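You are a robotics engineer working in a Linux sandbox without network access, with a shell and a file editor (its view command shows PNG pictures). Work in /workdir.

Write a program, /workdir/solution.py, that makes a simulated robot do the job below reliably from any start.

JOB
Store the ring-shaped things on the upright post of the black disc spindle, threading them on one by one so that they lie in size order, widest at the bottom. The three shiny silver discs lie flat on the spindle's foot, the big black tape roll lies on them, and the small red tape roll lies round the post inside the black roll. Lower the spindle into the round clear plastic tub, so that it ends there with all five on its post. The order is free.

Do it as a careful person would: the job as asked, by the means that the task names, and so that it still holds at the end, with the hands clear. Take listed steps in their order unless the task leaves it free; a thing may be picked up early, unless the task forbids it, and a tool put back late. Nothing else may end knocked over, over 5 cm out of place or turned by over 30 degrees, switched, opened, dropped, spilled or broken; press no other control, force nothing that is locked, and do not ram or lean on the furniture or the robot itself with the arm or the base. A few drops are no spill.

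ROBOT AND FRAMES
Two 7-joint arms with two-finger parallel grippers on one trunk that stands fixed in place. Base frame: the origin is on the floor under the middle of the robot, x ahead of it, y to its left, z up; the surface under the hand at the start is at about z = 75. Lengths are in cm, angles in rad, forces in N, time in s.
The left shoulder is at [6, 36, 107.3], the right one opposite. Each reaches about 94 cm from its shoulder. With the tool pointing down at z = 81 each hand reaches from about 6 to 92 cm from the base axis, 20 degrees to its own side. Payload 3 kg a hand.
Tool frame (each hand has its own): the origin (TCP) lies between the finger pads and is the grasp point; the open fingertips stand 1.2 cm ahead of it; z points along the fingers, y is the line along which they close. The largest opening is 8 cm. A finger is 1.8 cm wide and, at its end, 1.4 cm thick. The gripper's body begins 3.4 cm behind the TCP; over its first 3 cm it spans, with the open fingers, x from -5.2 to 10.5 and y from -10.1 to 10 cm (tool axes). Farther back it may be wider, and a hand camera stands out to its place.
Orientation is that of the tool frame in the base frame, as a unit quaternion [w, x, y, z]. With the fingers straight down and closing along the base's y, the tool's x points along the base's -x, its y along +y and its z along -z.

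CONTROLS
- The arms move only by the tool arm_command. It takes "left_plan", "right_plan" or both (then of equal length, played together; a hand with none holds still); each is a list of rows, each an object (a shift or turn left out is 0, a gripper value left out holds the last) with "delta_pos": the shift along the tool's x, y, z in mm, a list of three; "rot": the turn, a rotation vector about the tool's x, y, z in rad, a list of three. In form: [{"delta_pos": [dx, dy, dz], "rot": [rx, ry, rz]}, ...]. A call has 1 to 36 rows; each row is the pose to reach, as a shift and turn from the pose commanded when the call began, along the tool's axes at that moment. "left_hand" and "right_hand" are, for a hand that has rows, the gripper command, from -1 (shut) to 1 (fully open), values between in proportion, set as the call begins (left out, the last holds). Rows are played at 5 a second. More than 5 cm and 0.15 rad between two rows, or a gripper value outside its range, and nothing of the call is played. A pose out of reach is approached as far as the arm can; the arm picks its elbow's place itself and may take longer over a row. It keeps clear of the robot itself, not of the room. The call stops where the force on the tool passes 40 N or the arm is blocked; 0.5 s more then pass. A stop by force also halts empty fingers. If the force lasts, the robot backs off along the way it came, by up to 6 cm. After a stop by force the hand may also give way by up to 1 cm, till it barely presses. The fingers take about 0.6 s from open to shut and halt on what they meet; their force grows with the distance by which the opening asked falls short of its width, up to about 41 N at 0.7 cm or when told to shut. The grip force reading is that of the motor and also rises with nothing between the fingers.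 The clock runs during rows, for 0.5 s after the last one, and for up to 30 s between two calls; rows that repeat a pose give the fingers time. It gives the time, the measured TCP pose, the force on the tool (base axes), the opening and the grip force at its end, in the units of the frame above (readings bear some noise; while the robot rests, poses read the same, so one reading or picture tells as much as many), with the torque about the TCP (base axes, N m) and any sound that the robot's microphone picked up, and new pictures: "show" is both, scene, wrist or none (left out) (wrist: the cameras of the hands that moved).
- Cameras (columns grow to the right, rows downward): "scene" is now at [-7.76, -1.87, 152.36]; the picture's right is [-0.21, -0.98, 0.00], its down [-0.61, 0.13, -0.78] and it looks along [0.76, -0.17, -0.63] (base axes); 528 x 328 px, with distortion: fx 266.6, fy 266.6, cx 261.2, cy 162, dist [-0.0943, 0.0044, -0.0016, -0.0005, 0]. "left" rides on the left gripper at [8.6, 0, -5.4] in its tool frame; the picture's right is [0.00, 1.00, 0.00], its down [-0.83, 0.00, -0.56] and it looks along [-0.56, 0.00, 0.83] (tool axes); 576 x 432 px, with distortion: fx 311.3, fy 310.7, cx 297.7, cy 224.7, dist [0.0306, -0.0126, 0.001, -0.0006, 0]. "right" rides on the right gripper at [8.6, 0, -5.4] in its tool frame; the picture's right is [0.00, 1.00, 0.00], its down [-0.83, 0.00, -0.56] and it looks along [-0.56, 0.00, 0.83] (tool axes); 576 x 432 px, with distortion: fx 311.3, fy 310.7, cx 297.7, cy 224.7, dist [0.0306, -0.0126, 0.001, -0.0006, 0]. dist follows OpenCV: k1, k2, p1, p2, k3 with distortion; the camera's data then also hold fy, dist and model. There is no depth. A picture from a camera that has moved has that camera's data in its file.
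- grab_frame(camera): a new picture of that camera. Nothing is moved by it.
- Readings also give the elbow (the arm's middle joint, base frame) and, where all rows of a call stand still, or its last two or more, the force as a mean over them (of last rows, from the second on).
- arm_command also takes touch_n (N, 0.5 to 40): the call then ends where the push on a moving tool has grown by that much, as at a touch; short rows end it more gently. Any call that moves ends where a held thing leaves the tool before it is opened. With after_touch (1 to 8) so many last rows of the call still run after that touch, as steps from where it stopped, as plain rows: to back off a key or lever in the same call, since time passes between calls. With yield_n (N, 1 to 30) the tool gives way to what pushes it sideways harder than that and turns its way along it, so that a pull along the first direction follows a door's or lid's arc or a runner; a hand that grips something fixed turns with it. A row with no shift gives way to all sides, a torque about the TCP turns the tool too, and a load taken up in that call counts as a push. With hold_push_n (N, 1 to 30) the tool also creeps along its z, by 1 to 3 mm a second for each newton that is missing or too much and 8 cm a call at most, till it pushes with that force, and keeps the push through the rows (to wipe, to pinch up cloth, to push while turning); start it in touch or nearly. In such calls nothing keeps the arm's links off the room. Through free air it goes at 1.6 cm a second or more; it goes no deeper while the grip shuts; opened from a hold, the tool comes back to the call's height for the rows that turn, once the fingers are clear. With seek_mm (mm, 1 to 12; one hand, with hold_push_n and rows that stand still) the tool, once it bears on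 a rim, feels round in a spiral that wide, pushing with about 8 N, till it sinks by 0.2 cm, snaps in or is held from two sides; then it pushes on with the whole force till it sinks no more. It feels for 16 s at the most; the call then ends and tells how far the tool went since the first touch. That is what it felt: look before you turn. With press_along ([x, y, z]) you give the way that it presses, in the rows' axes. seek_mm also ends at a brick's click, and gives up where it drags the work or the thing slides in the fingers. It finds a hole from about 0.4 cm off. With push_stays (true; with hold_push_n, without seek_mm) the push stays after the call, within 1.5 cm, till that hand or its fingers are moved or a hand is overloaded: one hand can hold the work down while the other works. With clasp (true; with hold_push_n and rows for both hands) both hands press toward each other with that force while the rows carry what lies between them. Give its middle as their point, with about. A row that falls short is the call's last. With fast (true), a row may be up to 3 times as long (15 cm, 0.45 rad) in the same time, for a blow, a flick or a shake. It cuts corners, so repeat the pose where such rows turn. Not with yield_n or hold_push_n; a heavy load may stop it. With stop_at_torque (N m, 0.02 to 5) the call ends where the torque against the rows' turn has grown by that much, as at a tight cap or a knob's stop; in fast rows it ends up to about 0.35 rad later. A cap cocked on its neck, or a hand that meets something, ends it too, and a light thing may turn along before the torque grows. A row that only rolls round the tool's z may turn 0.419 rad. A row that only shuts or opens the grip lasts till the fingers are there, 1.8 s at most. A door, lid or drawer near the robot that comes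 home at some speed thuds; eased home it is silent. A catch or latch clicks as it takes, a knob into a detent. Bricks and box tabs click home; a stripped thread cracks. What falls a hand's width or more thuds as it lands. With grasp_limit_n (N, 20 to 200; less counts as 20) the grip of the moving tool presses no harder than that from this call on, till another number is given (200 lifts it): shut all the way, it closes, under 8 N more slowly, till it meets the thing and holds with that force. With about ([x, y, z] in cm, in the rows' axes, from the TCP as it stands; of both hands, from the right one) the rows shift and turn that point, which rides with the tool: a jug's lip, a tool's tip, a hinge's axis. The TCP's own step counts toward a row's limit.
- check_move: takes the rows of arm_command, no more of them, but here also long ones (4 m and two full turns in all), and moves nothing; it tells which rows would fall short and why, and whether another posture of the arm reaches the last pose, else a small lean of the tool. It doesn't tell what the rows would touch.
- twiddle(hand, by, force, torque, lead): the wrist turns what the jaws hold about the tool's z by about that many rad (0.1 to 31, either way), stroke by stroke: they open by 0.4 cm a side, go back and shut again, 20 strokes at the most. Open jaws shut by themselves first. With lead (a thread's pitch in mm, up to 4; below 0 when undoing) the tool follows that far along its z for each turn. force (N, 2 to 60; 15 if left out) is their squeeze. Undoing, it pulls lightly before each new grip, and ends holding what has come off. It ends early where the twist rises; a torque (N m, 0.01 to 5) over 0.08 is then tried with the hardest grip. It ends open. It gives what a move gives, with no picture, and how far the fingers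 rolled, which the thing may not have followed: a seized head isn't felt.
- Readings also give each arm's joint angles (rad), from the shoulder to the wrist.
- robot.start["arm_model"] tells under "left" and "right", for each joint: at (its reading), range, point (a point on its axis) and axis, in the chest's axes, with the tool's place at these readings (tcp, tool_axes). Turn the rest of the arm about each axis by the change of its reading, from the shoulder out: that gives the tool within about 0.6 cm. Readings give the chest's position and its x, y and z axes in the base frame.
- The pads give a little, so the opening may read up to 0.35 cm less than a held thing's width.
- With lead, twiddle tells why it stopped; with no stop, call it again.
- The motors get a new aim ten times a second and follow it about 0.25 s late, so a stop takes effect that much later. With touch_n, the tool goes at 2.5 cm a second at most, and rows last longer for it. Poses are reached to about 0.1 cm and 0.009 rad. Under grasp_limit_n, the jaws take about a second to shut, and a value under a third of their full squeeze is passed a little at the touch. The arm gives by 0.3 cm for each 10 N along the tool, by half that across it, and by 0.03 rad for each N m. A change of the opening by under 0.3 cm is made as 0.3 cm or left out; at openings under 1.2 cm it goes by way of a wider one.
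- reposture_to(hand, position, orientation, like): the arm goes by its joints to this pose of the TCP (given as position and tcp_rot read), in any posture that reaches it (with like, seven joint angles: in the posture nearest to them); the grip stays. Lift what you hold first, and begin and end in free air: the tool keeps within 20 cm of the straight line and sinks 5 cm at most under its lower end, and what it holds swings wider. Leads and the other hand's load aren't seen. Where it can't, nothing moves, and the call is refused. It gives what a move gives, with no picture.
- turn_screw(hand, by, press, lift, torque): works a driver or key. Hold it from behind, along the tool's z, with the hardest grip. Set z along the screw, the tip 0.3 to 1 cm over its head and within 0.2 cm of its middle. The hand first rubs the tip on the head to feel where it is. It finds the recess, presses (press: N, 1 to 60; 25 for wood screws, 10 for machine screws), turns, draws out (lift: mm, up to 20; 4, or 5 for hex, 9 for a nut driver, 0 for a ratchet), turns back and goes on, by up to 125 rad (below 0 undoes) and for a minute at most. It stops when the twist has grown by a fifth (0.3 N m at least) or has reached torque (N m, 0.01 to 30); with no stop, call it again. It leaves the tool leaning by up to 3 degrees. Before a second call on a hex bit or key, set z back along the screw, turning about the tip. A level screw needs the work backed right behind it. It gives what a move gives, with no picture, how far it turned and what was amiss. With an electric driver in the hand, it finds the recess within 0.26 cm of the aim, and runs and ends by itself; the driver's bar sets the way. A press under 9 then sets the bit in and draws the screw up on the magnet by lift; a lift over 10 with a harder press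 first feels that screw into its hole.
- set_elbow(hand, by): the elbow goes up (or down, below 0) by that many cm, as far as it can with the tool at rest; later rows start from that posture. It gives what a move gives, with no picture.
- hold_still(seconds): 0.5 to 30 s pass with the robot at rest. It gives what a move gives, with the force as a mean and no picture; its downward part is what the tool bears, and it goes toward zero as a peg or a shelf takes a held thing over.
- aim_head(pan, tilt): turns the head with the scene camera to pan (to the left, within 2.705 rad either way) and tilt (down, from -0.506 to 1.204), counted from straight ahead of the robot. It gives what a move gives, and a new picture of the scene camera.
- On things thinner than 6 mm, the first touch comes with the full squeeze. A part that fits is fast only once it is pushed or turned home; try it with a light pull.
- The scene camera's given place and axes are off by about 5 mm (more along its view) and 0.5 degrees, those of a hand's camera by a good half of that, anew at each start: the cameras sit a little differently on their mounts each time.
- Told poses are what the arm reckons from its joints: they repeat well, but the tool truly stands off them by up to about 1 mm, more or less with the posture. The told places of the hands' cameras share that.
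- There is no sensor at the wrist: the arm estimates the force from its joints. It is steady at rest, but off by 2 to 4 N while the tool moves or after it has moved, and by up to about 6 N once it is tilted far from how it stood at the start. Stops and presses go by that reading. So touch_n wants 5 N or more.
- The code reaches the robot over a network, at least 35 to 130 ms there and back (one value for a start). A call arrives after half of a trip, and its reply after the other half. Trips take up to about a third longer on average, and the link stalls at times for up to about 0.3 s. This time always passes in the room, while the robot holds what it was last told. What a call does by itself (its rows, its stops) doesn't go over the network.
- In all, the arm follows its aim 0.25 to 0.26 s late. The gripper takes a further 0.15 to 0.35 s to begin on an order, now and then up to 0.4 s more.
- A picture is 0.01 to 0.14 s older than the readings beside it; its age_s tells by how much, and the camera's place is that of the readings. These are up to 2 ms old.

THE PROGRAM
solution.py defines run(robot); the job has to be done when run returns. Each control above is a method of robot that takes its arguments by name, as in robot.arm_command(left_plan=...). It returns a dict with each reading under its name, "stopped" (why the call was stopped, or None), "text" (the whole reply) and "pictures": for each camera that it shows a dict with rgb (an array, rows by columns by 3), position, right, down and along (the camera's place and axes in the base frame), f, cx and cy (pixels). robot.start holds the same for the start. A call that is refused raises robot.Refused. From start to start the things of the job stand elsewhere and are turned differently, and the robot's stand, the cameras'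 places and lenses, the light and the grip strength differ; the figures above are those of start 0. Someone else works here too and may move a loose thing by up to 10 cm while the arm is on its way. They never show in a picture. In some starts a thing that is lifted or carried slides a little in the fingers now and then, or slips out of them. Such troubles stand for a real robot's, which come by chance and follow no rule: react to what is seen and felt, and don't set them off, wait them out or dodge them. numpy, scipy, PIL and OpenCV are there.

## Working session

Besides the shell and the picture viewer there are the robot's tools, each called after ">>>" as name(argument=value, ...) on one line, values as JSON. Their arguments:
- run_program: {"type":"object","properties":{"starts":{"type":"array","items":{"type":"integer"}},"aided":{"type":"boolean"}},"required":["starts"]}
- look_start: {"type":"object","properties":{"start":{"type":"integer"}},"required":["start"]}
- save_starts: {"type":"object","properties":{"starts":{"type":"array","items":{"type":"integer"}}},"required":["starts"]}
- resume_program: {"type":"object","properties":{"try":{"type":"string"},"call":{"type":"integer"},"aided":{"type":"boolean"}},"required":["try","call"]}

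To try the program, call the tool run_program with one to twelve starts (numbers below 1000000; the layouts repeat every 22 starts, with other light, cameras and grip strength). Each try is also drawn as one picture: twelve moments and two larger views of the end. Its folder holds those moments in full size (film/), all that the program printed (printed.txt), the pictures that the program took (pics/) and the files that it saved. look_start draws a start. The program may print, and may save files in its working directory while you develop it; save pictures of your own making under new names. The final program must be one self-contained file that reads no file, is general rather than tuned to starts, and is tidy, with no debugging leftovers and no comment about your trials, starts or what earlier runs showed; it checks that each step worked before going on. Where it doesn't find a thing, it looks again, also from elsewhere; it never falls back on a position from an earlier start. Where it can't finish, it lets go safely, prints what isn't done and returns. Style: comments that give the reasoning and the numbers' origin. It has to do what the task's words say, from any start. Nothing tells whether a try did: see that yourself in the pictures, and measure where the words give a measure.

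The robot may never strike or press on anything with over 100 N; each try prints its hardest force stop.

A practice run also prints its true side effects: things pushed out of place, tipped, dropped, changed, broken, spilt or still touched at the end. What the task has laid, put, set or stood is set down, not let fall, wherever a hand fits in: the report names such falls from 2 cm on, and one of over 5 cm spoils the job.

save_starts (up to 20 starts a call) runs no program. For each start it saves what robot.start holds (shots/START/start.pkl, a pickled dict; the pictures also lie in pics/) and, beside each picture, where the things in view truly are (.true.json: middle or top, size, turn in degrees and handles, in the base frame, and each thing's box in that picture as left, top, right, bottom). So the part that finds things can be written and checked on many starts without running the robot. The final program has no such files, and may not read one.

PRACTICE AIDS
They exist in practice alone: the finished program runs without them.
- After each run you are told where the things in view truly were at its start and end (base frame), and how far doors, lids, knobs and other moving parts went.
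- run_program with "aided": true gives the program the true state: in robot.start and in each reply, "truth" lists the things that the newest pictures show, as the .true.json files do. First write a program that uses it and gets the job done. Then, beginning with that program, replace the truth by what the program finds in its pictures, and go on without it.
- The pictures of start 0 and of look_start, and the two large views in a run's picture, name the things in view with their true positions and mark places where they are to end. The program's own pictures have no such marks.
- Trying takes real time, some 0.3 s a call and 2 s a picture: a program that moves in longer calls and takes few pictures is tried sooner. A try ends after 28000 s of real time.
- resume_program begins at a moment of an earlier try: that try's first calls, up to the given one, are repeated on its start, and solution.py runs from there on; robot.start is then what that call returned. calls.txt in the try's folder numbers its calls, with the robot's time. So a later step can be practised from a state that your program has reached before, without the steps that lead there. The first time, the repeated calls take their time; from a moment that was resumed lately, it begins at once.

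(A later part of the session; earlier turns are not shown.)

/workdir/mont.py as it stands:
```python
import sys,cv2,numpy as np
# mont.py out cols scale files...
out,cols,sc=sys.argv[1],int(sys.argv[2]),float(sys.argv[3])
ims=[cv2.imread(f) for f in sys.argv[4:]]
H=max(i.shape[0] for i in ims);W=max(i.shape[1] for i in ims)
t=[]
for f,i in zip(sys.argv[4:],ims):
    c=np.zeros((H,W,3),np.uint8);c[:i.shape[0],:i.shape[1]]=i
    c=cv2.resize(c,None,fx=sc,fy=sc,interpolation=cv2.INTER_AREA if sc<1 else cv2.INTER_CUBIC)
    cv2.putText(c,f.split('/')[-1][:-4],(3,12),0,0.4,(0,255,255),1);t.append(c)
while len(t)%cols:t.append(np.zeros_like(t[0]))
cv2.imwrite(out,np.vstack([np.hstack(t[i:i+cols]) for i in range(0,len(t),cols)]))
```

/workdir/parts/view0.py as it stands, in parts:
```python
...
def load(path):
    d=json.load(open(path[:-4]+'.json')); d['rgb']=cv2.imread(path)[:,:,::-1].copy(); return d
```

```bash
cd /workdir && cat my/exp2.py && cat my/exp3.py && ls runs shots/0 shots/0/pics
```

```text
import numpy as np, cv2, pickle
from scipy.spatial.transform import Rotation as Rot
from scipy.optimize import least_squares

def quat_to_mat(q): return Rot.from_quat([q[1],q[2],q[3],q[0]]).as_matrix()
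def mat_to_quat(R):
    x,y,z,w=Rot.from_matrix(R).as_quat(); return [float(w),float(x),float(y),float(z)]
def rx(a): return Rot.from_rotvec([a,0,0]).as_matrix()
def ry(a): return Rot.from_rotvec([0,a,0]).as_matrix()
def rz(a): return Rot.from_rotvec([0,0,a]).as_matrix()
DOWN=np.diag([-1.,1.,-1.])
rad=np.radians
def frame(z,x):
    z=np.array(z,float);z/=np.linalg.norm(z);x=np.array(x,float);x-=z*(x@z);x/=np.linalg.norm(x)
    return np.column_stack([x,np.cross(z,x),z])
class Kin:
    def __init__(s,start,hand):
        m=start['arm_model'][hand]; C=np.array(start['chest axes']).T; c=np.array(start['chest position'])
        s.at=np.array(m['at']); s.rng=np.array(m['range']); s.pt=np.array(m['point'])@C.T+c
        s.ax=np.array(m['axis'])@C.T; s.ax/=np.linalg.norm(s.ax,axis=1)[:,None]
        s.tcp=C@np.array(m['tcp'])+c; s.R=C@np.array(m['tool_axes']).T
    def fk(s,q):
        R=np.eye(3);t=np.zeros(3);P=[];A=[]
        Ms=Rot.from_rotvec(s.ax*(np.array(q)-s.at)[:,None]).as_matrix()
        for p,a,M in zip(s.pt,s.ax,Ms):
            P.append(R@p+t);A.append(R@a)
            t=t+R@(p-M@p);R=R@M
        return R@s.tcp+t,R@s.R,np.array(P),np.array(A)
    def ik(s,p,R,q,it=80):
        q=np.array(q,float);mid=s.rng.mean(1);half=(s.rng[:,1]-s.rng[:,0])/2
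        for i in range(it):
            pp,RR,P,A=s.fk(q)
            e=np.r_[(p-pp)/30,Rot.from_matrix(R@RR.T).as_rotvec()]
            J=np.vstack([np.cross(A,pp-P).T/30,A.T])
            Ji=J.T@np.linalg.inv(J@J.T+1e-3*np.eye(6))
            u=(q-mid)/half
            d=Ji@e+((np.eye(7)-Ji@J)@(-u**5*0.6) if i<it-10 else 0)
            d*=min(1,0.3/(np.abs(d).max()+1e-9))
            q=np.clip(q+d,s.rng[:,0],s.rng[:,1])
        return q,np.linalg.norm(e),np.min(np.minimum(q-s.rng[:,0],s.rng[:,1]-q))
class Bot:
    def __init__(s,robot):
        s.r=robot;s.last=robot.start
    def pose(s,h): return np.array(s.last[h+'_position'],float),quat_to_mat(s.last[h+'_tcp_rot'])
    def rep(s,h,tag=''):
        l=s.last
        print(tag,h,'t',l['clock'],'p',l[h+'_position'],'q',l[h+'_tcp_rot'],'F',l[h+'_wrist_force'],'M',l[h+'_moment'],'w',l[h+'_gripper_width'],l[h+'_gripper_force'],'stop',l['stopped'])
    def move(s,h,p=None,R=None,grip=None,step=3.0,turn=0.12,hold=0,tag='',**kw):
        p0,R0=s.pose(h)
        p=p0 if p is None else np.array(p,float); R=R0 if R is None else R
        d=R0.T@(p-p0); w=Rot.from_matrix(R0.T@R).as_rotvec()
        n=max(1,int(np.ceil(max(np.linalg.norm(d)/step,np.linalg.norm(w)/turn))))
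        if n+hold>36:
            s.move(h,(p+p0)/2,R0@Rot.from_rotvec(w/2).as_matrix(),grip,step,turn,**{k:v for k,v in kw.items() if k!='show'})
            if s.last['stopped']: return s.last
            return s.move(h,p,R,grip,step,turn,hold,tag,**kw)
        rows=[{'delta_pos':(10*d*k/n).tolist(),'rot':(w*k/n).tolist()} for k in range(1,n+1)]
        rows+=[rows[-1]]*hold
        a={h+'_plan':rows}
        if grip is not None: a[h+'_hand']=float(np.clip(grip/4-1,-1,1))
        s.last=s.r.arm_command(**a,**kw); s.rep(h,tag); return s.last
    def repost(s,h,p,R,like=None):
        kw={} if like is None else {'like':[float(x) for x in like]}
        s.last=s.r.reposture_to(hand=h,position=[float(x) for x in p],orientation=mat_to_quat(R),**kw); s.rep(h,'repost'); print(s.last[h+'_joint angles'],s.last[h+'_elbow'])
    def pic(s,c): return s.r.grab_frame(camera=c)['pictures'][c]
CAM_P=np.array([8.6,0,-5.4]); CAM_A=np.array([-0.5635,0,0.8261])
def view(target,dist,R): return np.array(target,float)-R@(CAM_A*dist+CAM_P)
def truth(rep,name): return [np.array(t['centre']) for t in rep['truth'] if t['name']==name]
def run(robot):
    b=Bot(robot); st=robot.start
    K={h:Kin(st,h) for h in ('left','right')}
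    SG={'left':1,'right':-1}
    sp=truth(st,'disc spindle')[0]; ds=sorted(truth(st,'blank disc'),key=lambda d:d[1])
    xe=sp[0]-20; ys=sp[1]-1
    def tr(h,name,near):
        r=robot.grab_frame(camera=h)
        for t in r['truth']:
            if t['name'] in ('blank disc','disc spindle','duct tape','insulating tape','clear disc tub') and np.linalg.norm(np.array(t['centre'][:2])-near[:2])<9: print('   T',t['name'],t['centre'],t['tilt'],t['foot_top_z'])
        return min(truth(r,name),key=lambda d:np.linalg.norm(d[:2]-near[:2]))
    def park(h):
        p,_=b.pose(h); b.move(h,[p[0],p[1],max(p[2],102)])
        b.repost(h,[42,42*SG[h],108],DOWN,[0,-0.4,0,2.4,0,1.15,0])
    def slide(h,d,y):
        R=ry(rad(-20))@DOWN; low=R@[0.9,0,1.2]; goal=np.array([xe+3.4,y,75.1])
        b.move(h,[d[0],d[1],92],R,grip=0)
        for k in range(4):
            b.move(h,d-low+[0,0,1.5],R)
            e=tr(h,'blank disc',d)
            if np.linalg.norm(e-goal)<0.5: break
            if np.linalg.norm(e-d)>1.5: d=e; continue
            d=e
            b.move(h,d-low+[0,0,0.8],R)
            b.move(h,d-low+[0,0,-0.8],R,step=0.2,touch_n=5,tag='touch')
            p,_=b.pose(h); b.move(h,p+[0,0,-0.25]); p,_=b.pose(h)
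            b.move(h,p+goal-d,step=0.7,tag='slide'); d=goal
        b.move(h,[xe+3.5,y,92],R)
        return tr(h,'blank disc',goal)
    park('right')
    d3=slide('left',ds[2],ys+28)
    d2=slide('left',ds[1],ys+14)
    park('left')
    d1=slide('right',ds[0],ys-15)
    h='right'
    b.move(h,[sp[0],sp[1],93],DOWN,grip=5)
    sp=tr(h,'disc spindle',sp)
    b.move(h,[sp[0],sp[1],84],DOWN)
    b.move(h,grip=0,tag='grip')
    b.move(h,[sp[0],sp[1],85],DOWN); tr(h,'disc spindle',sp)
    b.move(h,[xe+6,ys,85],DOWN,step=2)
    b.move(h,[xe+6,ys,83.5],DOWN,step=0.2,touch_n=5)
    b.move(h,grip=5)
    b.move(h,[xe+6,ys,95],DOWN,grip=8)
    sp=tr(h,'disc spindle',np.array([xe+6,ys]))
    R=rz(rad(-90))@ry(rad(34.3))@DOWN
    b.repost(h,view([sp[0],sp[1],86],22,R),R)
    b.move(h,view([sp[0],sp[1],86],18,R),R,show='wrist')
    h='left'; S=frame([1,0,0],[0,-1,0])
    p=np.array([xe-6,14,88]); q,e,m=K[h].ik(p,S,[1.45,0.87,-0.21,2.26,-1.83,1.41,-1.55]); print('ik',q,e,m)
    b.repost(h,p,S,q)
    for d in (d2,d3):
        b.move(h,[xe-6,d[1],75.2],S,grip=3,show='both')
        print(b.last[h+'_joint angles'],b.last[h+'_elbow'])
        b.move(h,[d[0]-5.6,d[1],75.2],S,step=1,touch_n=8)
        b.move(h,grip=0,tag='grip')
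        b.move(h,[d[0]-5.6,d[1],86.8],S,step=1.5); e=tr('right','blank disc',d)
        b.move(h,[sp[0]-5.6,sp[1],86.8],S,step=1.5,show='both')
        for k in range(2):
            e=[x for x in truth(robot.grab_frame(camera='right'),'blank disc') if x[2]>80][0]; print('disc',e,'post',sp)
            p,_=b.pose(h)
            b.move(h,[p[0]+sp[0]-e[0],p[1]+sp[1]-e[1],86.5])
        p,_=b.pose(h); tr('right','blank disc',sp)
        b.move(h,[p[0],p[1],85],step=0.15,touch_n=5,tag='thread'); tr('right','blank disc',sp)
        b.move(h,[p[0],p[1],78.5],step=0.5,touch_n=7,tag='down'); tr('right','blank disc',sp)
        b.move(h,[p[0],p[1],76.5],step=0.15,touch_n=5,tag='bottom'); tr('right','blank disc',sp)
        p,_=b.pose(h)
        b.move(h,p+[0,0,0.25])
        b.move(h,grip=0.5,tag='open'); tr('right','blank disc',sp)
        b.move(h,p+[-3,0,0.25],step=0.5); sp=tr('right','disc spindle',sp)
        b.move(h,[xe-6,p[1],p[2]],show='both')

    park('left'); park('right')
    h='left'; R=rz(rad(90))@ry(rad(34.3))@DOWN
    b.repost(h,view([sp[0],sp[1],86],22,R),R)
    b.move(h,view([sp[0],sp[1],86],18,R),R,grip=8,show='wrist')
import numpy as np, cv2, pickle
from scipy.spatial.transform import Rotation as Rot
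from scipy.optimize import least_squares

def quat_to_mat(q): return Rot.from_quat([q[1],q[2],q[3],q[0]]).as_matrix()
def mat_to_quat(R):
    x,y,z,w=Rot.from_matrix(R).as_quat(); return [float(w),float(x),float(y),float(z)]
def rx(a): return Rot.from_rotvec([a,0,0]).as_matrix()
def ry(a): return Rot.from_rotvec([0,a,0]).as_matrix()
def rz(a): return Rot.from_rotvec([0,0,a]).as_matrix()
DOWN=np.diag([-1.,1.,-1.])
rad=np.radians
def frame(z,x):
    z=np.array(z,float);z/=np.linalg.norm(z);x=np.array(x,float);x-=z*(x@z);x/=np.linalg.norm(x)
    return np.column_stack([x,np.cross(z,x),z])
class Kin:
    def __init__(s,start,hand):
        m=start['arm_model'][hand]; C=np.array(start['chest axes']).T; c=np.array(start['chest position'])
        s.at=np.array(m['at']); s.rng=np.array(m['range']); s.pt=np.array(m['point'])@C.T+c
        s.ax=np.array(m['axis'])@C.T; s.ax/=np.linalg.norm(s.ax,axis=1)[:,None]
        s.tcp=C@np.array(m['tcp'])+c; s.R=C@np.array(m['tool_axes']).T
    def fk(s,q):
        R=np.eye(3);t=np.zeros(3);P=[];A=[]
        Ms=Rot.from_rotvec(s.ax*(np.array(q)-s.at)[:,None]).as_matrix()
        for p,a,M in zip(s.pt,s.ax,Ms):
            P.append(R@p+t);A.append(R@a)
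            t=t+R@(p-M@p);R=R@M
        return R@s.tcp+t,R@s.R,np.array(P),np.array(A)
    def ik(s,p,R,q,it=80):
        q=np.array(q,float);mid=s.rng.mean(1);half=(s.rng[:,1]-s.rng[:,0])/2
        for i in range(it):
            pp,RR,P,A=s.fk(q)
            e=np.r_[(p-pp)/30,Rot.from_matrix(R@RR.T).as_rotvec()]
            J=np.vstack([np.cross(A,pp-P).T/30,A.T])
            Ji=J.T@np.linalg.inv(J@J.T+1e-3*np.eye(6))
            u=(q-mid)/half
            d=Ji@e+((np.eye(7)-Ji@J)@(-u**5*0.6) if i<it-10 else 0)
            d*=min(1,0.3/(np.abs(d).max()+1e-9))
            q=np.clip(q+d,s.rng[:,0],s.rng[:,1])
        return q,np.linalg.norm(e),np.min(np.minimum(q-s.rng[:,0],s.rng[:,1]-q))
class Bot:
    def __init__(s,robot):
        s.r=robot;s.last=robot.start
    def pose(s,h): return np.array(s.last[h+'_position'],float),quat_to_mat(s.last[h+'_tcp_rot'])
    def rep(s,h,tag=''):
        l=s.last
        print(tag,h,'t',l['clock'],'p',l[h+'_position'],'q',l[h+'_tcp_rot'],'F',l[h+'_wrist_force'],'M',l[h+'_moment'],'w',l[h+'_gripper_width'],l[h+'_gripper_force'],'stop',l['stopped'])
    def move(s,h,p=None,R=None,grip=None,step=3.0,turn=0.12,hold=0,tag='',**kw):
        p0,R0=s.pose(h)
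        p=p0 if p is None else np.array(p,float); R=R0 if R is None else R
        d=R0.T@(p-p0); w=Rot.from_matrix(R0.T@R).as_rotvec()
        n=max(1,int(np.ceil(max(np.linalg.norm(d)/step,np.linalg.norm(w)/turn))))
        if n+hold>36:
            s.move(h,(p+p0)/2,R0@Rot.from_rotvec(w/2).as_matrix(),grip,step,turn,**{k:v for k,v in kw.items() if k!='show'})
            if s.last['stopped']: return s.last
            return s.move(h,p,R,grip,step,turn,hold,tag,**kw)
        rows=[{'delta_pos':(10*d*k/n).tolist(),'rot':(w*k/n).tolist()} for k in range(1,n+1)]
        rows+=[rows[-1]]*hold
        a={h+'_plan':rows}
        if grip is not None: a[h+'_hand']=float(np.clip(grip/4-1,-1,1))
        s.last=s.r.arm_command(**a,**kw); s.rep(h,tag); return s.last
    def repost(s,h,p,R,like=None):
        kw={} if like is None else {'like':[float(x) for x in like]}
        s.last=s.r.reposture_to(hand=h,position=[float(x) for x in p],orientation=mat_to_quat(R),**kw); s.rep(h,'repost'); print(s.last[h+'_joint angles'],s.last[h+'_elbow'])
    def pic(s,c): return s.r.grab_frame(camera=c)['pictures'][c]
CAM_P=np.array([8.6,0,-5.4]); CAM_A=np.array([-0.5635,0,0.8261])
def view(target,dist,R): return np.array(target,float)-R@(CAM_A*dist+CAM_P)
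def truth(rep,name): return [np.array(t['centre']) for t in rep['truth'] if t['name']==name]
def run(robot):
    b=Bot(robot); st=pickle.load(open('/workdir/shots/1/start.pkl','rb'))
    def rep(h,tag=''):
        l=b.last
        if tag or l['stopped'] or 'out of reach' in l['text']: print(tag,h[0],l[h+'_position'],'F',l[h+'_wrist_force'],'w',l[h+'_gripper_width'],(l['stopped'] or '')[32:80],'SHORT' if 'out of reach' in l['text'] else '',[l[k] for k in l if 'sound' in k or 'heard' in k])
    b.rep=rep
    K={h:Kin(st,h) for h in ('left','right')}
    SG={'left':1,'right':-1}; xe=42.5
    sp=np.array([48.4,9,80.5])
    def tr(h,name,near):
        r=robot.grab_frame(camera=h)
        print('   T',[(t['name'][-7:],t['centre'],t['tilt']) for t in r['truth'] if t['name'] in ('blank disc','disc spindle','duct tape','insulating tape','clear disc tub') and np.linalg.norm(np.array(t['centre'][:2])-near[:2])<9])
        return min(truth(r,name),key=lambda d:np.linalg.norm(d[:2]-near[:2]))
    def park(h):
        p,_=b.pose(h); b.move(h,[p[0],p[1],max(p[2],92)])
        b.repost(h,[42,42*SG[h],108],DOWN,[0,-0.4,0,2.4,0,1.15,0])
    for h,o,d in (('left','right',np.array([45.8,22.8,75.1])),('right','left',np.array([45.9,-5.8,75.1]))):
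        S=ry(rad(8))@frame([1,0,0],[0,-SG[h],0]); a=S[:,2]*5.6
        R=rz(rad(90*SG[o]))@ry(rad(34.3))@DOWN
        p=np.array([xe-3,d[1]*0.5,86]); q,e,m=K[h].ik(p,S,[1.45,0.87,-0.21,2.26,-1.83,1.41,-1.55])
        b.repost(h,p,S,q)
        b.move(h,[d[0]-8,d[1],76.9],S,grip=4.8,tag='pre',show='wrist')
        b.repost(o,view([sp[0],sp[1],86],22,R),R)
        b.move(o,view([sp[0],sp[1],86],19,R),R,grip=8,show='wrist')
        b.move(h,[d[0]-5.5,d[1],76.9],S,step=1,touch_n=8,show='wrist')
        b.move(h,grip=0,tag='grip',show='wrist'); tr(o,'blank disc',d)
        b.move(h,[d[0]-5.5,d[1],78],S)
        b.move(h,np.array([sp[0],sp[1]+9*SG[h],87.2])-a,S,step=1.5)
        b.move(h,np.array([sp[0],sp[1],87.2])-a,S,step=1.5,show='wrist',tag='over')
        for k in range(2):
            e=[x for x in truth(robot.grab_frame(camera=o),'blank disc') if x[2]>80][0]; print('disc',e,'post',sp)
            p,_=b.pose(h)
            b.move(h,[p[0]+sp[0]-e[0],p[1]+sp[1]-e[1],86.5-a[2]],tag='align')
        p,_=b.pose(h); tr(o,'blank disc',sp)
        b.move(h,[p[0],p[1],85.5],step=0.15,touch_n=5,tag='thread',show='wrist'); tr(o,'blank disc',sp)
        b.move(h,[p[0],p[1],79],step=0.5,touch_n=7,tag='down'); tr(o,'blank disc',sp)
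        b.move(h,[p[0],p[1],76.5],step=0.15,touch_n=5,tag='bottom',show='wrist'); tr(o,'blank disc',sp)
        p,_=b.pose(h)
        b.move(h,p+[0,0,0.25])
        b.move(h,grip=0.5,tag='open'); tr(o,'blank disc',sp)
        b.move(h,p+[-3,0,0.6],step=0.5,tag='back'); sp=tr(o,'disc spindle',sp)
        park(o); park(h)
    # rolls
    def pitched(yaw,th=44): return rz(rad(yaw))@ry(rad(th))@frame([1,0,0],[0,0,1])
    def goto(h,p,R):
        sols=[K[h].ik(np.array(p,float),R,[0.3,0.2,0,2.2,0,1.0,q7]) for q7 in (-2.8,-0.8,1.5)]
        q,e,m=max(sols,key=lambda s:s[2]-100*s[1]); b.repost(h,p,R,q)
    h='left'; d=np.array([64.9,52,0]); R=pitched(0)
    goto(h,d+[0,0,95],R); b.move(h,d+[0,0,83],R,grip=8); d=tr(h,'insulating tape',d); d[2]=0
    b.move(h,d+[-0.2,0,76.7],R,step=0.5,touch_n=7,tag='red',show='wrist'); b.move(h,grip=0,tag='grip')
    b.move(h,d+[0,0,80],R); tr(h,'insulating tape',d)
    R=pitched(-40); c=np.array([sp[0],sp[1],0])-0.2*rz(rad(-40))[:,0]
    b.move(h,c+[5,10,88.7],R); b.move(h,c+[0,0,88.7],R); tr(h,'insulating tape',sp)
    b.move(h,c+[0,0,76],R,step=0.4,touch_n=6,tag='set'); tr(h,'insulating tape',sp)
    b.move(h,grip=8); b.move(h,c+[0,0,92],R); tr(h,'insulating tape',sp); park(h)
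    h='right'; d=np.array([62.5,-7,0]); R=pitched(30); off=R[:,1]*4.8-0.2*rz(rad(30))[:,0]
    goto(h,d+off+[0,0,95],R); b.move(h,d+off+[0,0,84],R,grip=4.5); d=tr(h,'duct tape',d); d[2]=0
    b.move(h,d+off+[0,0,79.3],R,step=0.5,touch_n=7,tag='black',show='wrist'); b.move(h,grip=0,tag='grip')
    b.move(h,d+off+[0,0,92],R,step=1.5,tag='up'); tr(h,'duct tape',d)
    c=np.array([sp[0],sp[1],0])
    b.move(h,c+off+[0,0,92],R,step=1.5); tr(h,'duct tape',sp)
    b.move(h,c+off+[0,0,79],R,step=0.4,touch_n=7,tag='set'); tr(h,'duct tape',sp)
    b.move(h,grip=3.2); b.move(h,c+off+[0,0,94],R); sp=tr(h,'disc spindle',sp)
    c=np.array([sp[0],sp[1],0]); t=np.array([50.8,-25.8,0])
    b.move(h,c+off+[0,0,100],R); b.repost(h,c+[0,0,100],DOWN); b.move(h,c+[0,0,90],DOWN,grip=4,show='wrist'); b.move(h,c+[0,0,84],DOWN); b.move(h,grip=0,tag='grip')
    b.move(h,c+[0,0,92.5],DOWN,step=1.5,tag='up'); tr(h,'disc spindle',sp)
    b.move(h,t+[0,0,92.5],DOWN,step=1.5); tr(h,'disc spindle',t)
    b.move(h,t+[0,0,83],DOWN,step=0.3,touch_n=8,tag='in'); tr(h,'disc spindle',t)
    b.move(h,grip=4); b.move(h,t+[0,0,100],DOWN,grip=8); tr(h,'disc spindle',t)
runs:
003_start0
004_start1
005_start1
006_start1
007_start1
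008_start1
009_start1
010_start1
011_start1
012_start1
013_start1
014_start1
015_start1

shots/0:
pics
start.pkl

shots/0/pics:
000_left.json
000_left.png
000_left.true.json
000_right.json
000_right.png
000_right.true.json
000_scene.json
000_scene.png
000_scene.true.json
```

```bash
cd /workdir && python - <<'E'
import json,pickle
NM={'blank disc':'d','disc spindle':'S','insulating tape':'R','duct tape':'B','clear disc tub':'T'}
for s in range(22):
    st=pickle.load(open(f'shots/{s}/start.pkl','rb'))
    al={}
    for c in ('scene','left','right'):
        for x in json.load(open(f'shots/{s}/pics/000_{c}.true.json'))['things']:
            al[(x['name'],tuple(x.get('centre',[0,0])))]=x
    t=sorted(al.values(),key=lambda x:x['name'])
    print(s,' '.join(f"{NM[x['name']]}{x['centre'][0]:.0f},{x['centre'][1]:.0f}" for x in t if x['name'] in NM),'|',' '.join(f"{x['name'].split()[-1][:6]}{x['centre'][0]:.0f},{x['centre'][1]:.0f}" for x in t if x['name'] not in NM and 'centre' in x and x['centre'][0]<92 and x['centre'][2]>74 and 'queen' not in x['name']),'|',[round(v) for v in st['left_position']],[round(v) for v in st['right_position']])
print([k for k in st if k!='pictures'])
print({k:(v if k!='rgb' else v.shape) for k,v in st['pictures']['scene'].items()})
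E
python mont.py my/a.png 2 1.3 shots/0/pics/000_scene.png shots/9/pics/000_scene.png shots/5/pics/000_scene.png shots/14/pics/000_scene.png
```

```text
0 d54,30 d54,9 d54,-7 T61,-29 S68,10 B68,-7 R70,37 | clock80,-7 lever81,-7 key76,-8 key76,-10 key76,-5 scale86,-27 button77,-32 | [46, 24, 111] [59, -17, 108]
1 d51,29 d50,9 d50,-7 T51,-26 S62,10 B62,-7 R65,52 | lever76,-7 key72,-8 key72,-10 tray73,18 | [48, 27, 110] [54, -17, 116]
2 d59,26 d60,4 d58,-10 T59,-38 S72,5 B71,-20 R78,43 | clock84,-12 lever86,-12 key82,-13 key82,-15 key82,-10 button82,-38 tray83,14 | [57, 23, 109] [58, -25, 111]
3 d59,26 d54,-1 d53,-15 T55,-36 S68,0 B69,-18 R62,39 | tray78,8 | [55, 15, 111] [47, -27, 118]
4 d62,15 d54,-1 d54,-17 T61,-40 S68,0 B68,-17 R63,28 | bishop85,23 king85,24 knight85,21 pawn86,20 rook85,20 tray78,8 | [61, 14, 111] [51, -32, 111]
5 d50,30 d48,11 d47,-3 T60,-27 S62,5 B62,-12 R65,25 | lever76,-12 key72,-15 bishop80,28 king80,29 knight80,26 rook80,25 tray73,14 | [57, 21, 107] [52, -24, 109]
6 d56,30 d53,11 d54,-7 T56,-34 S68,10 B68,-7 R71,49 | clock80,-7 lever81,-7 key76,-8 key76,-10 key76,-5 button77,-32 tray78,18 | [58, 23, 112] [59, -16, 111]
7 d58,12 d59,-2 d60,-17 T69,-41 S72,0 B72,-17 R66,36 |  | [57, 22, 111] [48, -24, 109]
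8 d60,20 d60,4 d58,-15 T65,-31 S72,5 B73,-15 R72,28 | clock84,-12 lever86,-12 key82,-13 key82,-15 key82,-10 button82,-38 tray83,14 | [57, 26, 109] [64, -26, 113]
9 d57,22 d54,4 d54,-12 T60,-29 S68,5 B68,-13 R52,33 | key76,-13 key76,-15 | [56, 19, 118] [48, -20, 111]
10 d61,29 d60,4 d60,-12 T65,-40 S72,5 B72,-12 R76,47 | lever86,-12 key82,-13 key82,-15 key82,-10 button82,-38 | [59, 28, 114] [58, -24, 112]
11 d61,17 d60,-1 d60,-17 T65,-39 S72,0 B72,-17 R74,36 | tray83,8 | [57, 24, 108] [50, -23, 110]
12 d51,22 d50,4 d50,-12 T58,-40 S62,5 B62,-9 R56,37 | button72,-38 bishop80,28 king80,29 knight80,26 pawn81,25 rook80,25 tray73,14 | [59, 16, 109] [55, -30, 111]
13 d61,26 d60,-1 d60,-17 T59,-36 S72,0 B72,-17 R75,36 | key82,-20 | [49, 17, 110] [51, -25, 109]
14 d54,32 d54,4 d54,-12 T56,-31 S68,5 B68,-12 R66,38 | clock80,-12 lever81,-12 key76,-13 key76,-15 key76,-10 scale86,-32 button77,-38 | [48, 21, 118] [58, -27, 108]
15 d54,32 d54,9 d54,-7 T62,-26 S68,10 B68,-7 R68,30 | clock80,-7 lever81,-7 key76,-8 key76,-10 key76,-5 button77,-32 | [49, 19, 110] [65, -19, 118]
16 d56,24 d54,4 d53,-10 T55,-36 S68,5 B68,-12 R71,27 |  | [49, 19, 115] [55, -31, 117]
17 d60,32 d60,4 d60,-12 T69,-33 S72,5 B72,-12 R78,30 | clock84,-12 lever86,-12 key82,-13 key82,-15 key82,-10 scale90,-32 button82,-38 | [52, 21, 110] [64, -28, 111]
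18 d56,29 d53,7 d54,-7 T62,-23 S68,10 B68,-7 R70,51 | clock80,-7 lever81,-7 key76,-8 key76,-10 key76,-5 button77,-32 | [49, 25, 116] [57, -16, 113]
19 d58,22 d54,4 d54,-12 T57,-30 S68,5 B68,-12 R57,43 | clock80,-12 lever81,-12 key76,-13 key76,-15 key76,-10 button77,-38 tray78,14 | [54, 18, 110] [66, -23, 115]
20 d49,24 d48,-1 d50,-17 T57,-34 S62,0 B62,-17 R64,35 | clock74,-17 lever76,-17 key72,-18 key72,-20 key72,-15 button72,-42 | [48, 20, 111] [53, -23, 109]
21 d49,27 d48,2 d50,-12 T50,-32 S62,5 B62,-12 R67,31 | lever76,-12 key72,-13 key72,-15 button72,-38 knight80,26 rook80,25 tray73,14 | [65, 19, 110] [58, -28, 108]
['stopped', 'text', 'clock', 'left_position', 'left_tcp_rot', 'left_wrist_force', 'left_moment', 'left_gripper_width', 'left_gripper_force', 'left_joint angles', 'left_elbow', 'right_position', 'right_tcp_rot', 'right_wrist_force', 'right_moment', 'right_gripper_width', 'right_gripper_force', 'right_joint angles', 'right_elbow', 'chest position', 'chest axes', 'head pan, tilt', 'arm_model']
{'position': array([ -9.03,  -2.03, 150.35]), 'right': array([-0.2662, -0.9639,  0.    ]), 'down': array([-0.7688,  0.2123, -0.6032]), 'along': array([ 0.5815, -0.1606, -0.7976]), 'f': 299.3, 'cx': 261.2, 'cy': 162.0, 'fy': 299.2, 'dist': array([-0.0943,  0.0044, -0.0016, -0.0005,  0.    ]), 'model': 'radial', 'age_s': 0.037, 'rgb': (328, 528, 3)}
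```

View /workdir/my/a.png

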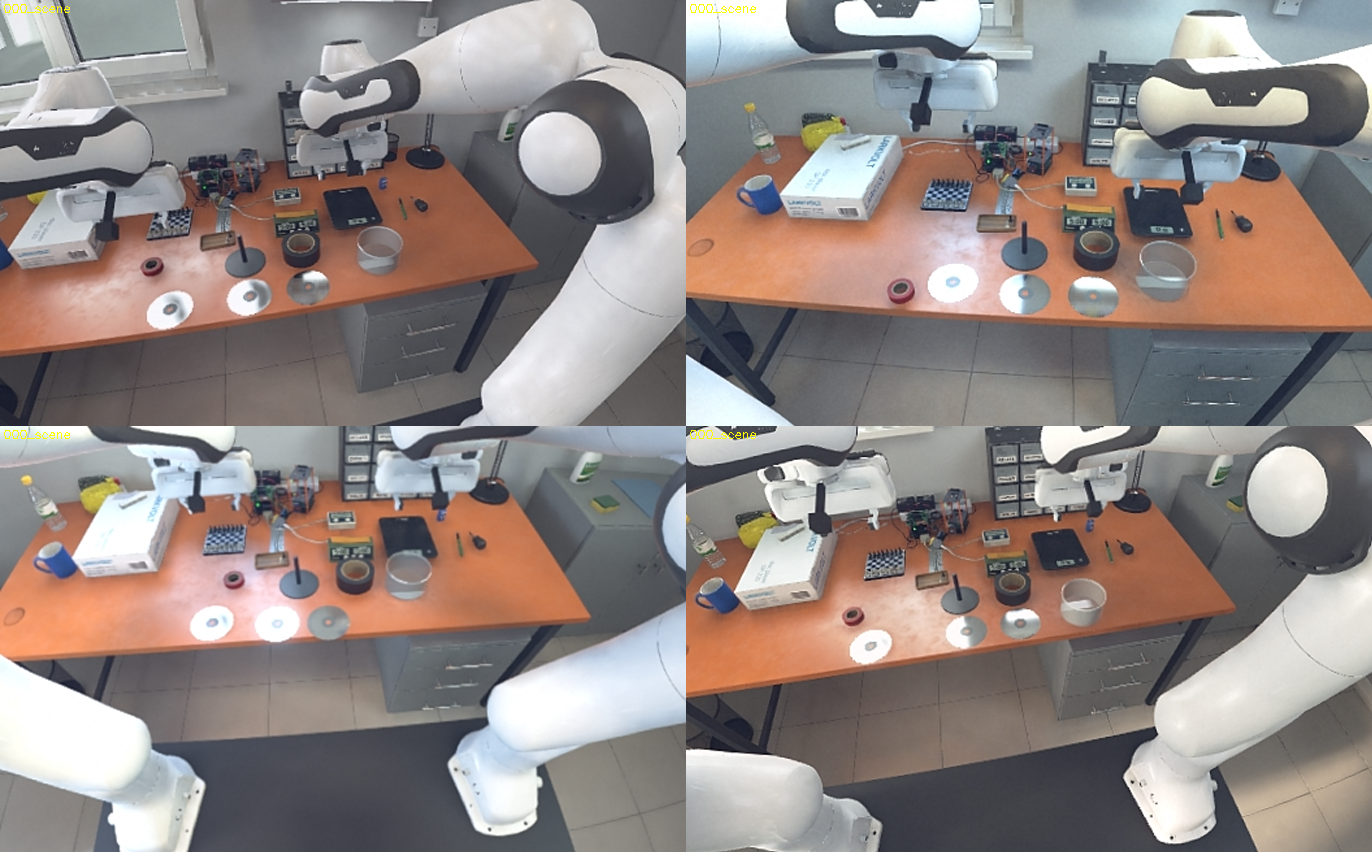

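```bash
cd /workdir && ls runs/011_start1/pics | grep png | tr '\n' ' '; P=runs/011_start1/pics; python mont.py my/a.png 3 0.9 $P/090_*.png $P/101_*.png $P/134_*.png $P/161_*.png $P/170_*.png $P/180_*.png $P/189_*.png $P/200_*.png $P/205_*.png
```

```text
085_right.png 088_left.png 090_right.png 091_left.png 092_left.png 094_right.png 097_left.png 098_right.png 101_right.png 103_right.png 104_left.png 105_right.png 108_right.png 109_left.png 110_right.png 114_right.png 116_right.png 124_right.png 126_left.png 127_right.png 129_right.png 130_left.png 133_right.png 134_left.png 137_left.png 139_left.png 140_right.png 141_left.png 144_left.png 145_right.png 146_left.png 149_left.png 151_left.png 160_left.png 161_left.png 164_left.png 168_left.png 170_left.png 174_left.png 179_right.png 180_right.png 184_right.png 186_right.png 189_right.png 192_right.png 195_right.png 200_right.png 202_right.png 205_right.png 208_right.png 
```

View /workdir/my/a.png

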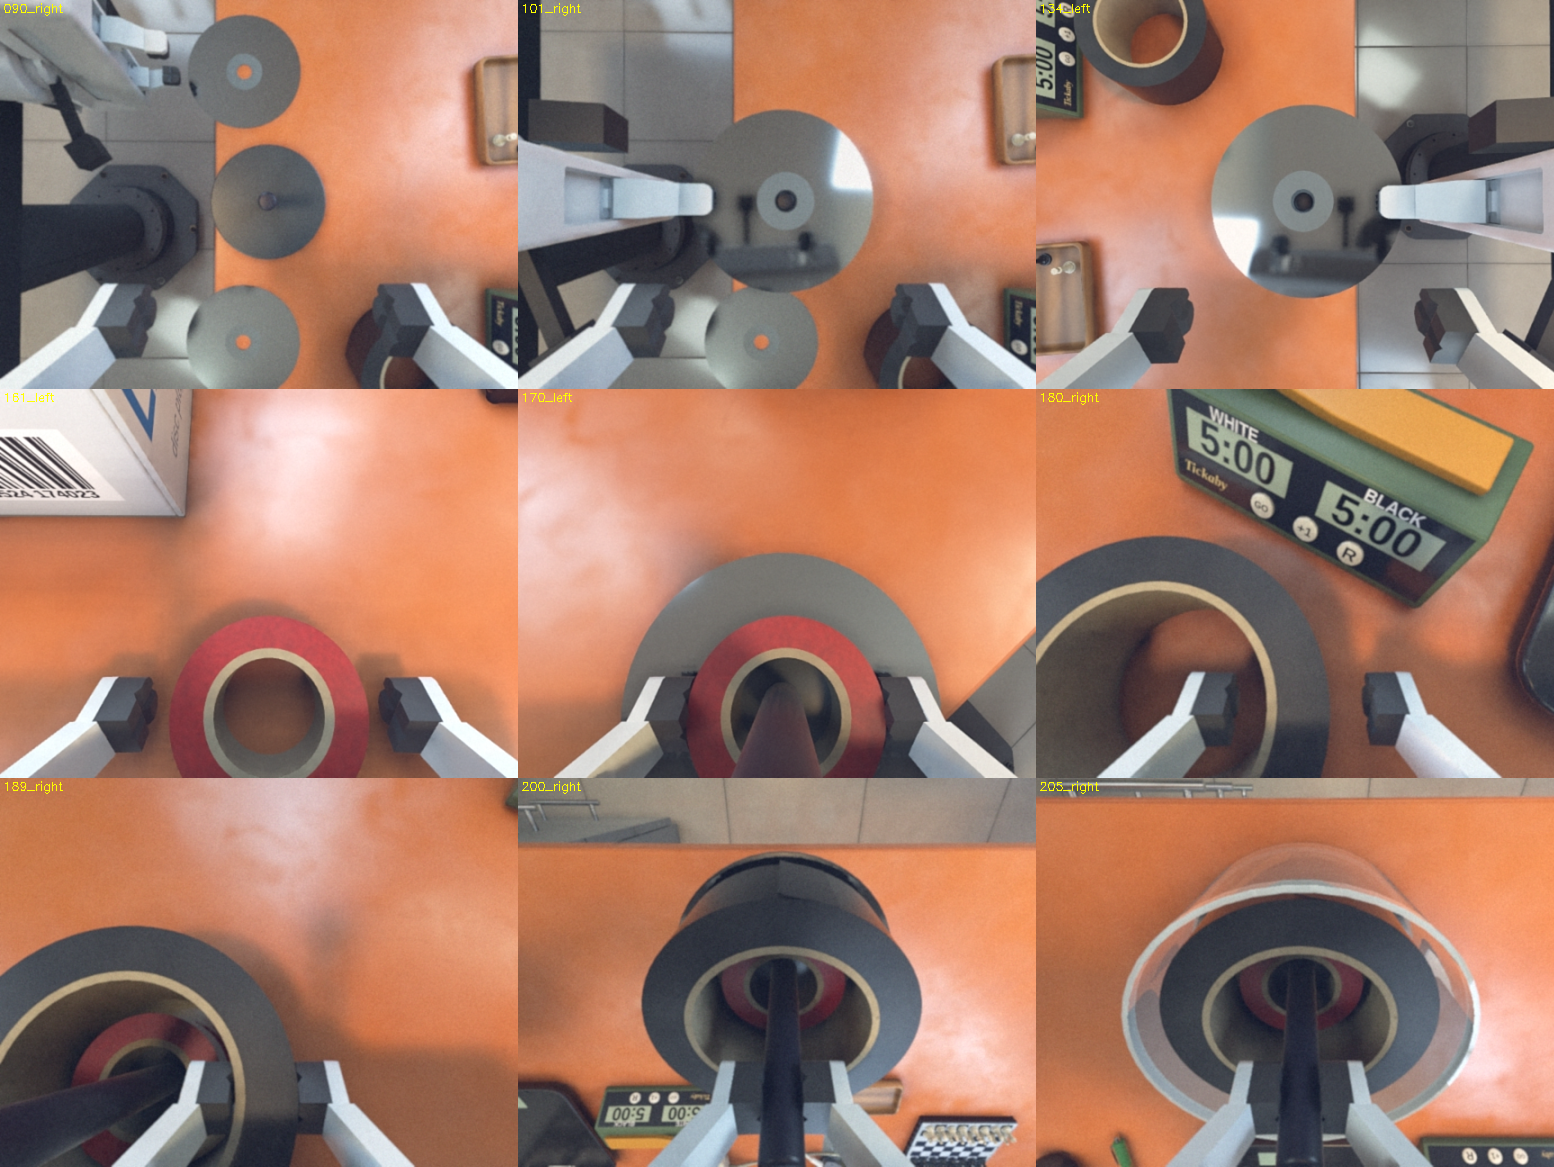

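```bash
cd /workdir && grep -h -o "stop [^N].*" runs/*/printed.txt | cut -c1-230 | sed 's/[0-9.]\+/N/g' | sort | uniq -c | sort -rn | head; python - <<'E'
import pickle
st=pickle.load(open('/workdir/shots/1/start.pkl','rb'))
print(st['arm_model']['left']['range'],st['arm_model']['right']['range']); print(st['arm_model']['left'].keys())
E
head -c 1500 runs/011_start1/calls.txt; ls runs/011_start1
```

```text
      7 stop stopped in row N (left hand): the force on the tool changed by as much as was asked; the commanded pose now lies on the row's line, as far along as the tool got
      5 stop stopped in row N (right hand): the force on the tool changed by as much as was asked; the commanded pose now lies on the row's line, as far along as the tool got
[[-2.86234, 2.86234], [-1.72788, 1.72788], [-2.86234, 2.86234], [0.10472, 3.03687], [-2.86234, 2.86234], [-0.57596, 3.12414], [-3.64774, 2.07694]] [[-2.86234, 2.86234], [-1.72788, 1.72788], [-2.86234, 2.86234], [0.10472, 3.03687], [-2.86234, 2.86234], [-0.57596, 3.12414], [-3.64774, 2.07694]]
dict_keys(['at', 'range', 'point', 'axis', 'slides', 'tcp', 'tool_axes'])
1 1.3 s arm_command
2 3.8 s reposture_to
3 5.8 s arm_command
4 7.6 s arm_command
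5 7.7 s grab_frame
6 8.5 s arm_command
7 10.5 s arm_command
8 11.3 s arm_command
9 14.7 s arm_command
10 15.5 s arm_command
11 15.6 s grab_frame
12 16.4 s arm_command
13 18.3 s arm_command
14 19.1 s arm_command
15 20.0 s arm_command
16 20.8 s arm_command
17 20.9 s grab_frame
18 23.3 s arm_command
19 23.4 s grab_frame
20 26.0 s arm_command
21 27.6 s arm_command
22 27.7 s grab_frame
23 28.5 s arm_command
24 30.4 s arm_command
25 31.2 s arm_command
26 36.0 s arm_command
27 36.8 s arm_command
28 36.9 s grab_frame
29 37.7 s arm_command
30 39.7 s arm_command
31 40.5 s arm_command
32 41.5 s arm_command
33 42.4 s arm_command
34 42.5 s grab_frame
35 44.5 s arm_command
36 44.6 s grab_frame
37 46.0 s arm_command
38 47.7 s reposture_to
39 51.8 s arm_command
40 53.4 s arm_command
41 53.5 s grab_frame
42 54.6 s arm_command
43 54.7 s grab_frame
44 55.5 s arm_command
45 57.6 s arm_command
46 58.4 s arm_command
47 61.1 s arm_command
48 61.9 s arm_command
49 62.0 s grab_frame
50 62.8 s arm_command
51 64.6 s arm_command
52 65.4 s arm_command
53 66.5 s arm_command
54 67.2 s arm_command
55 67.3 s grab_frame
56 69.2 s arm_command
57 69.3 s grab_frame
58 71.6 s arm_command
59 71.7 s grab_frame
60 73.1 s arm_command
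61 74.5 s arm_command
62 75.3 s arm_command
63 75.4 s grab_frame
64 77.6 s arm_command
65 79.6 s arm_command
66 80.8 s arm_command
67 82.9 s arm_command
68 83.0 s grab_frame
69 85.5 s reposture_to
70 86.5 s calls.txt
film
film.png
pics
printed.txt
solution.py
```

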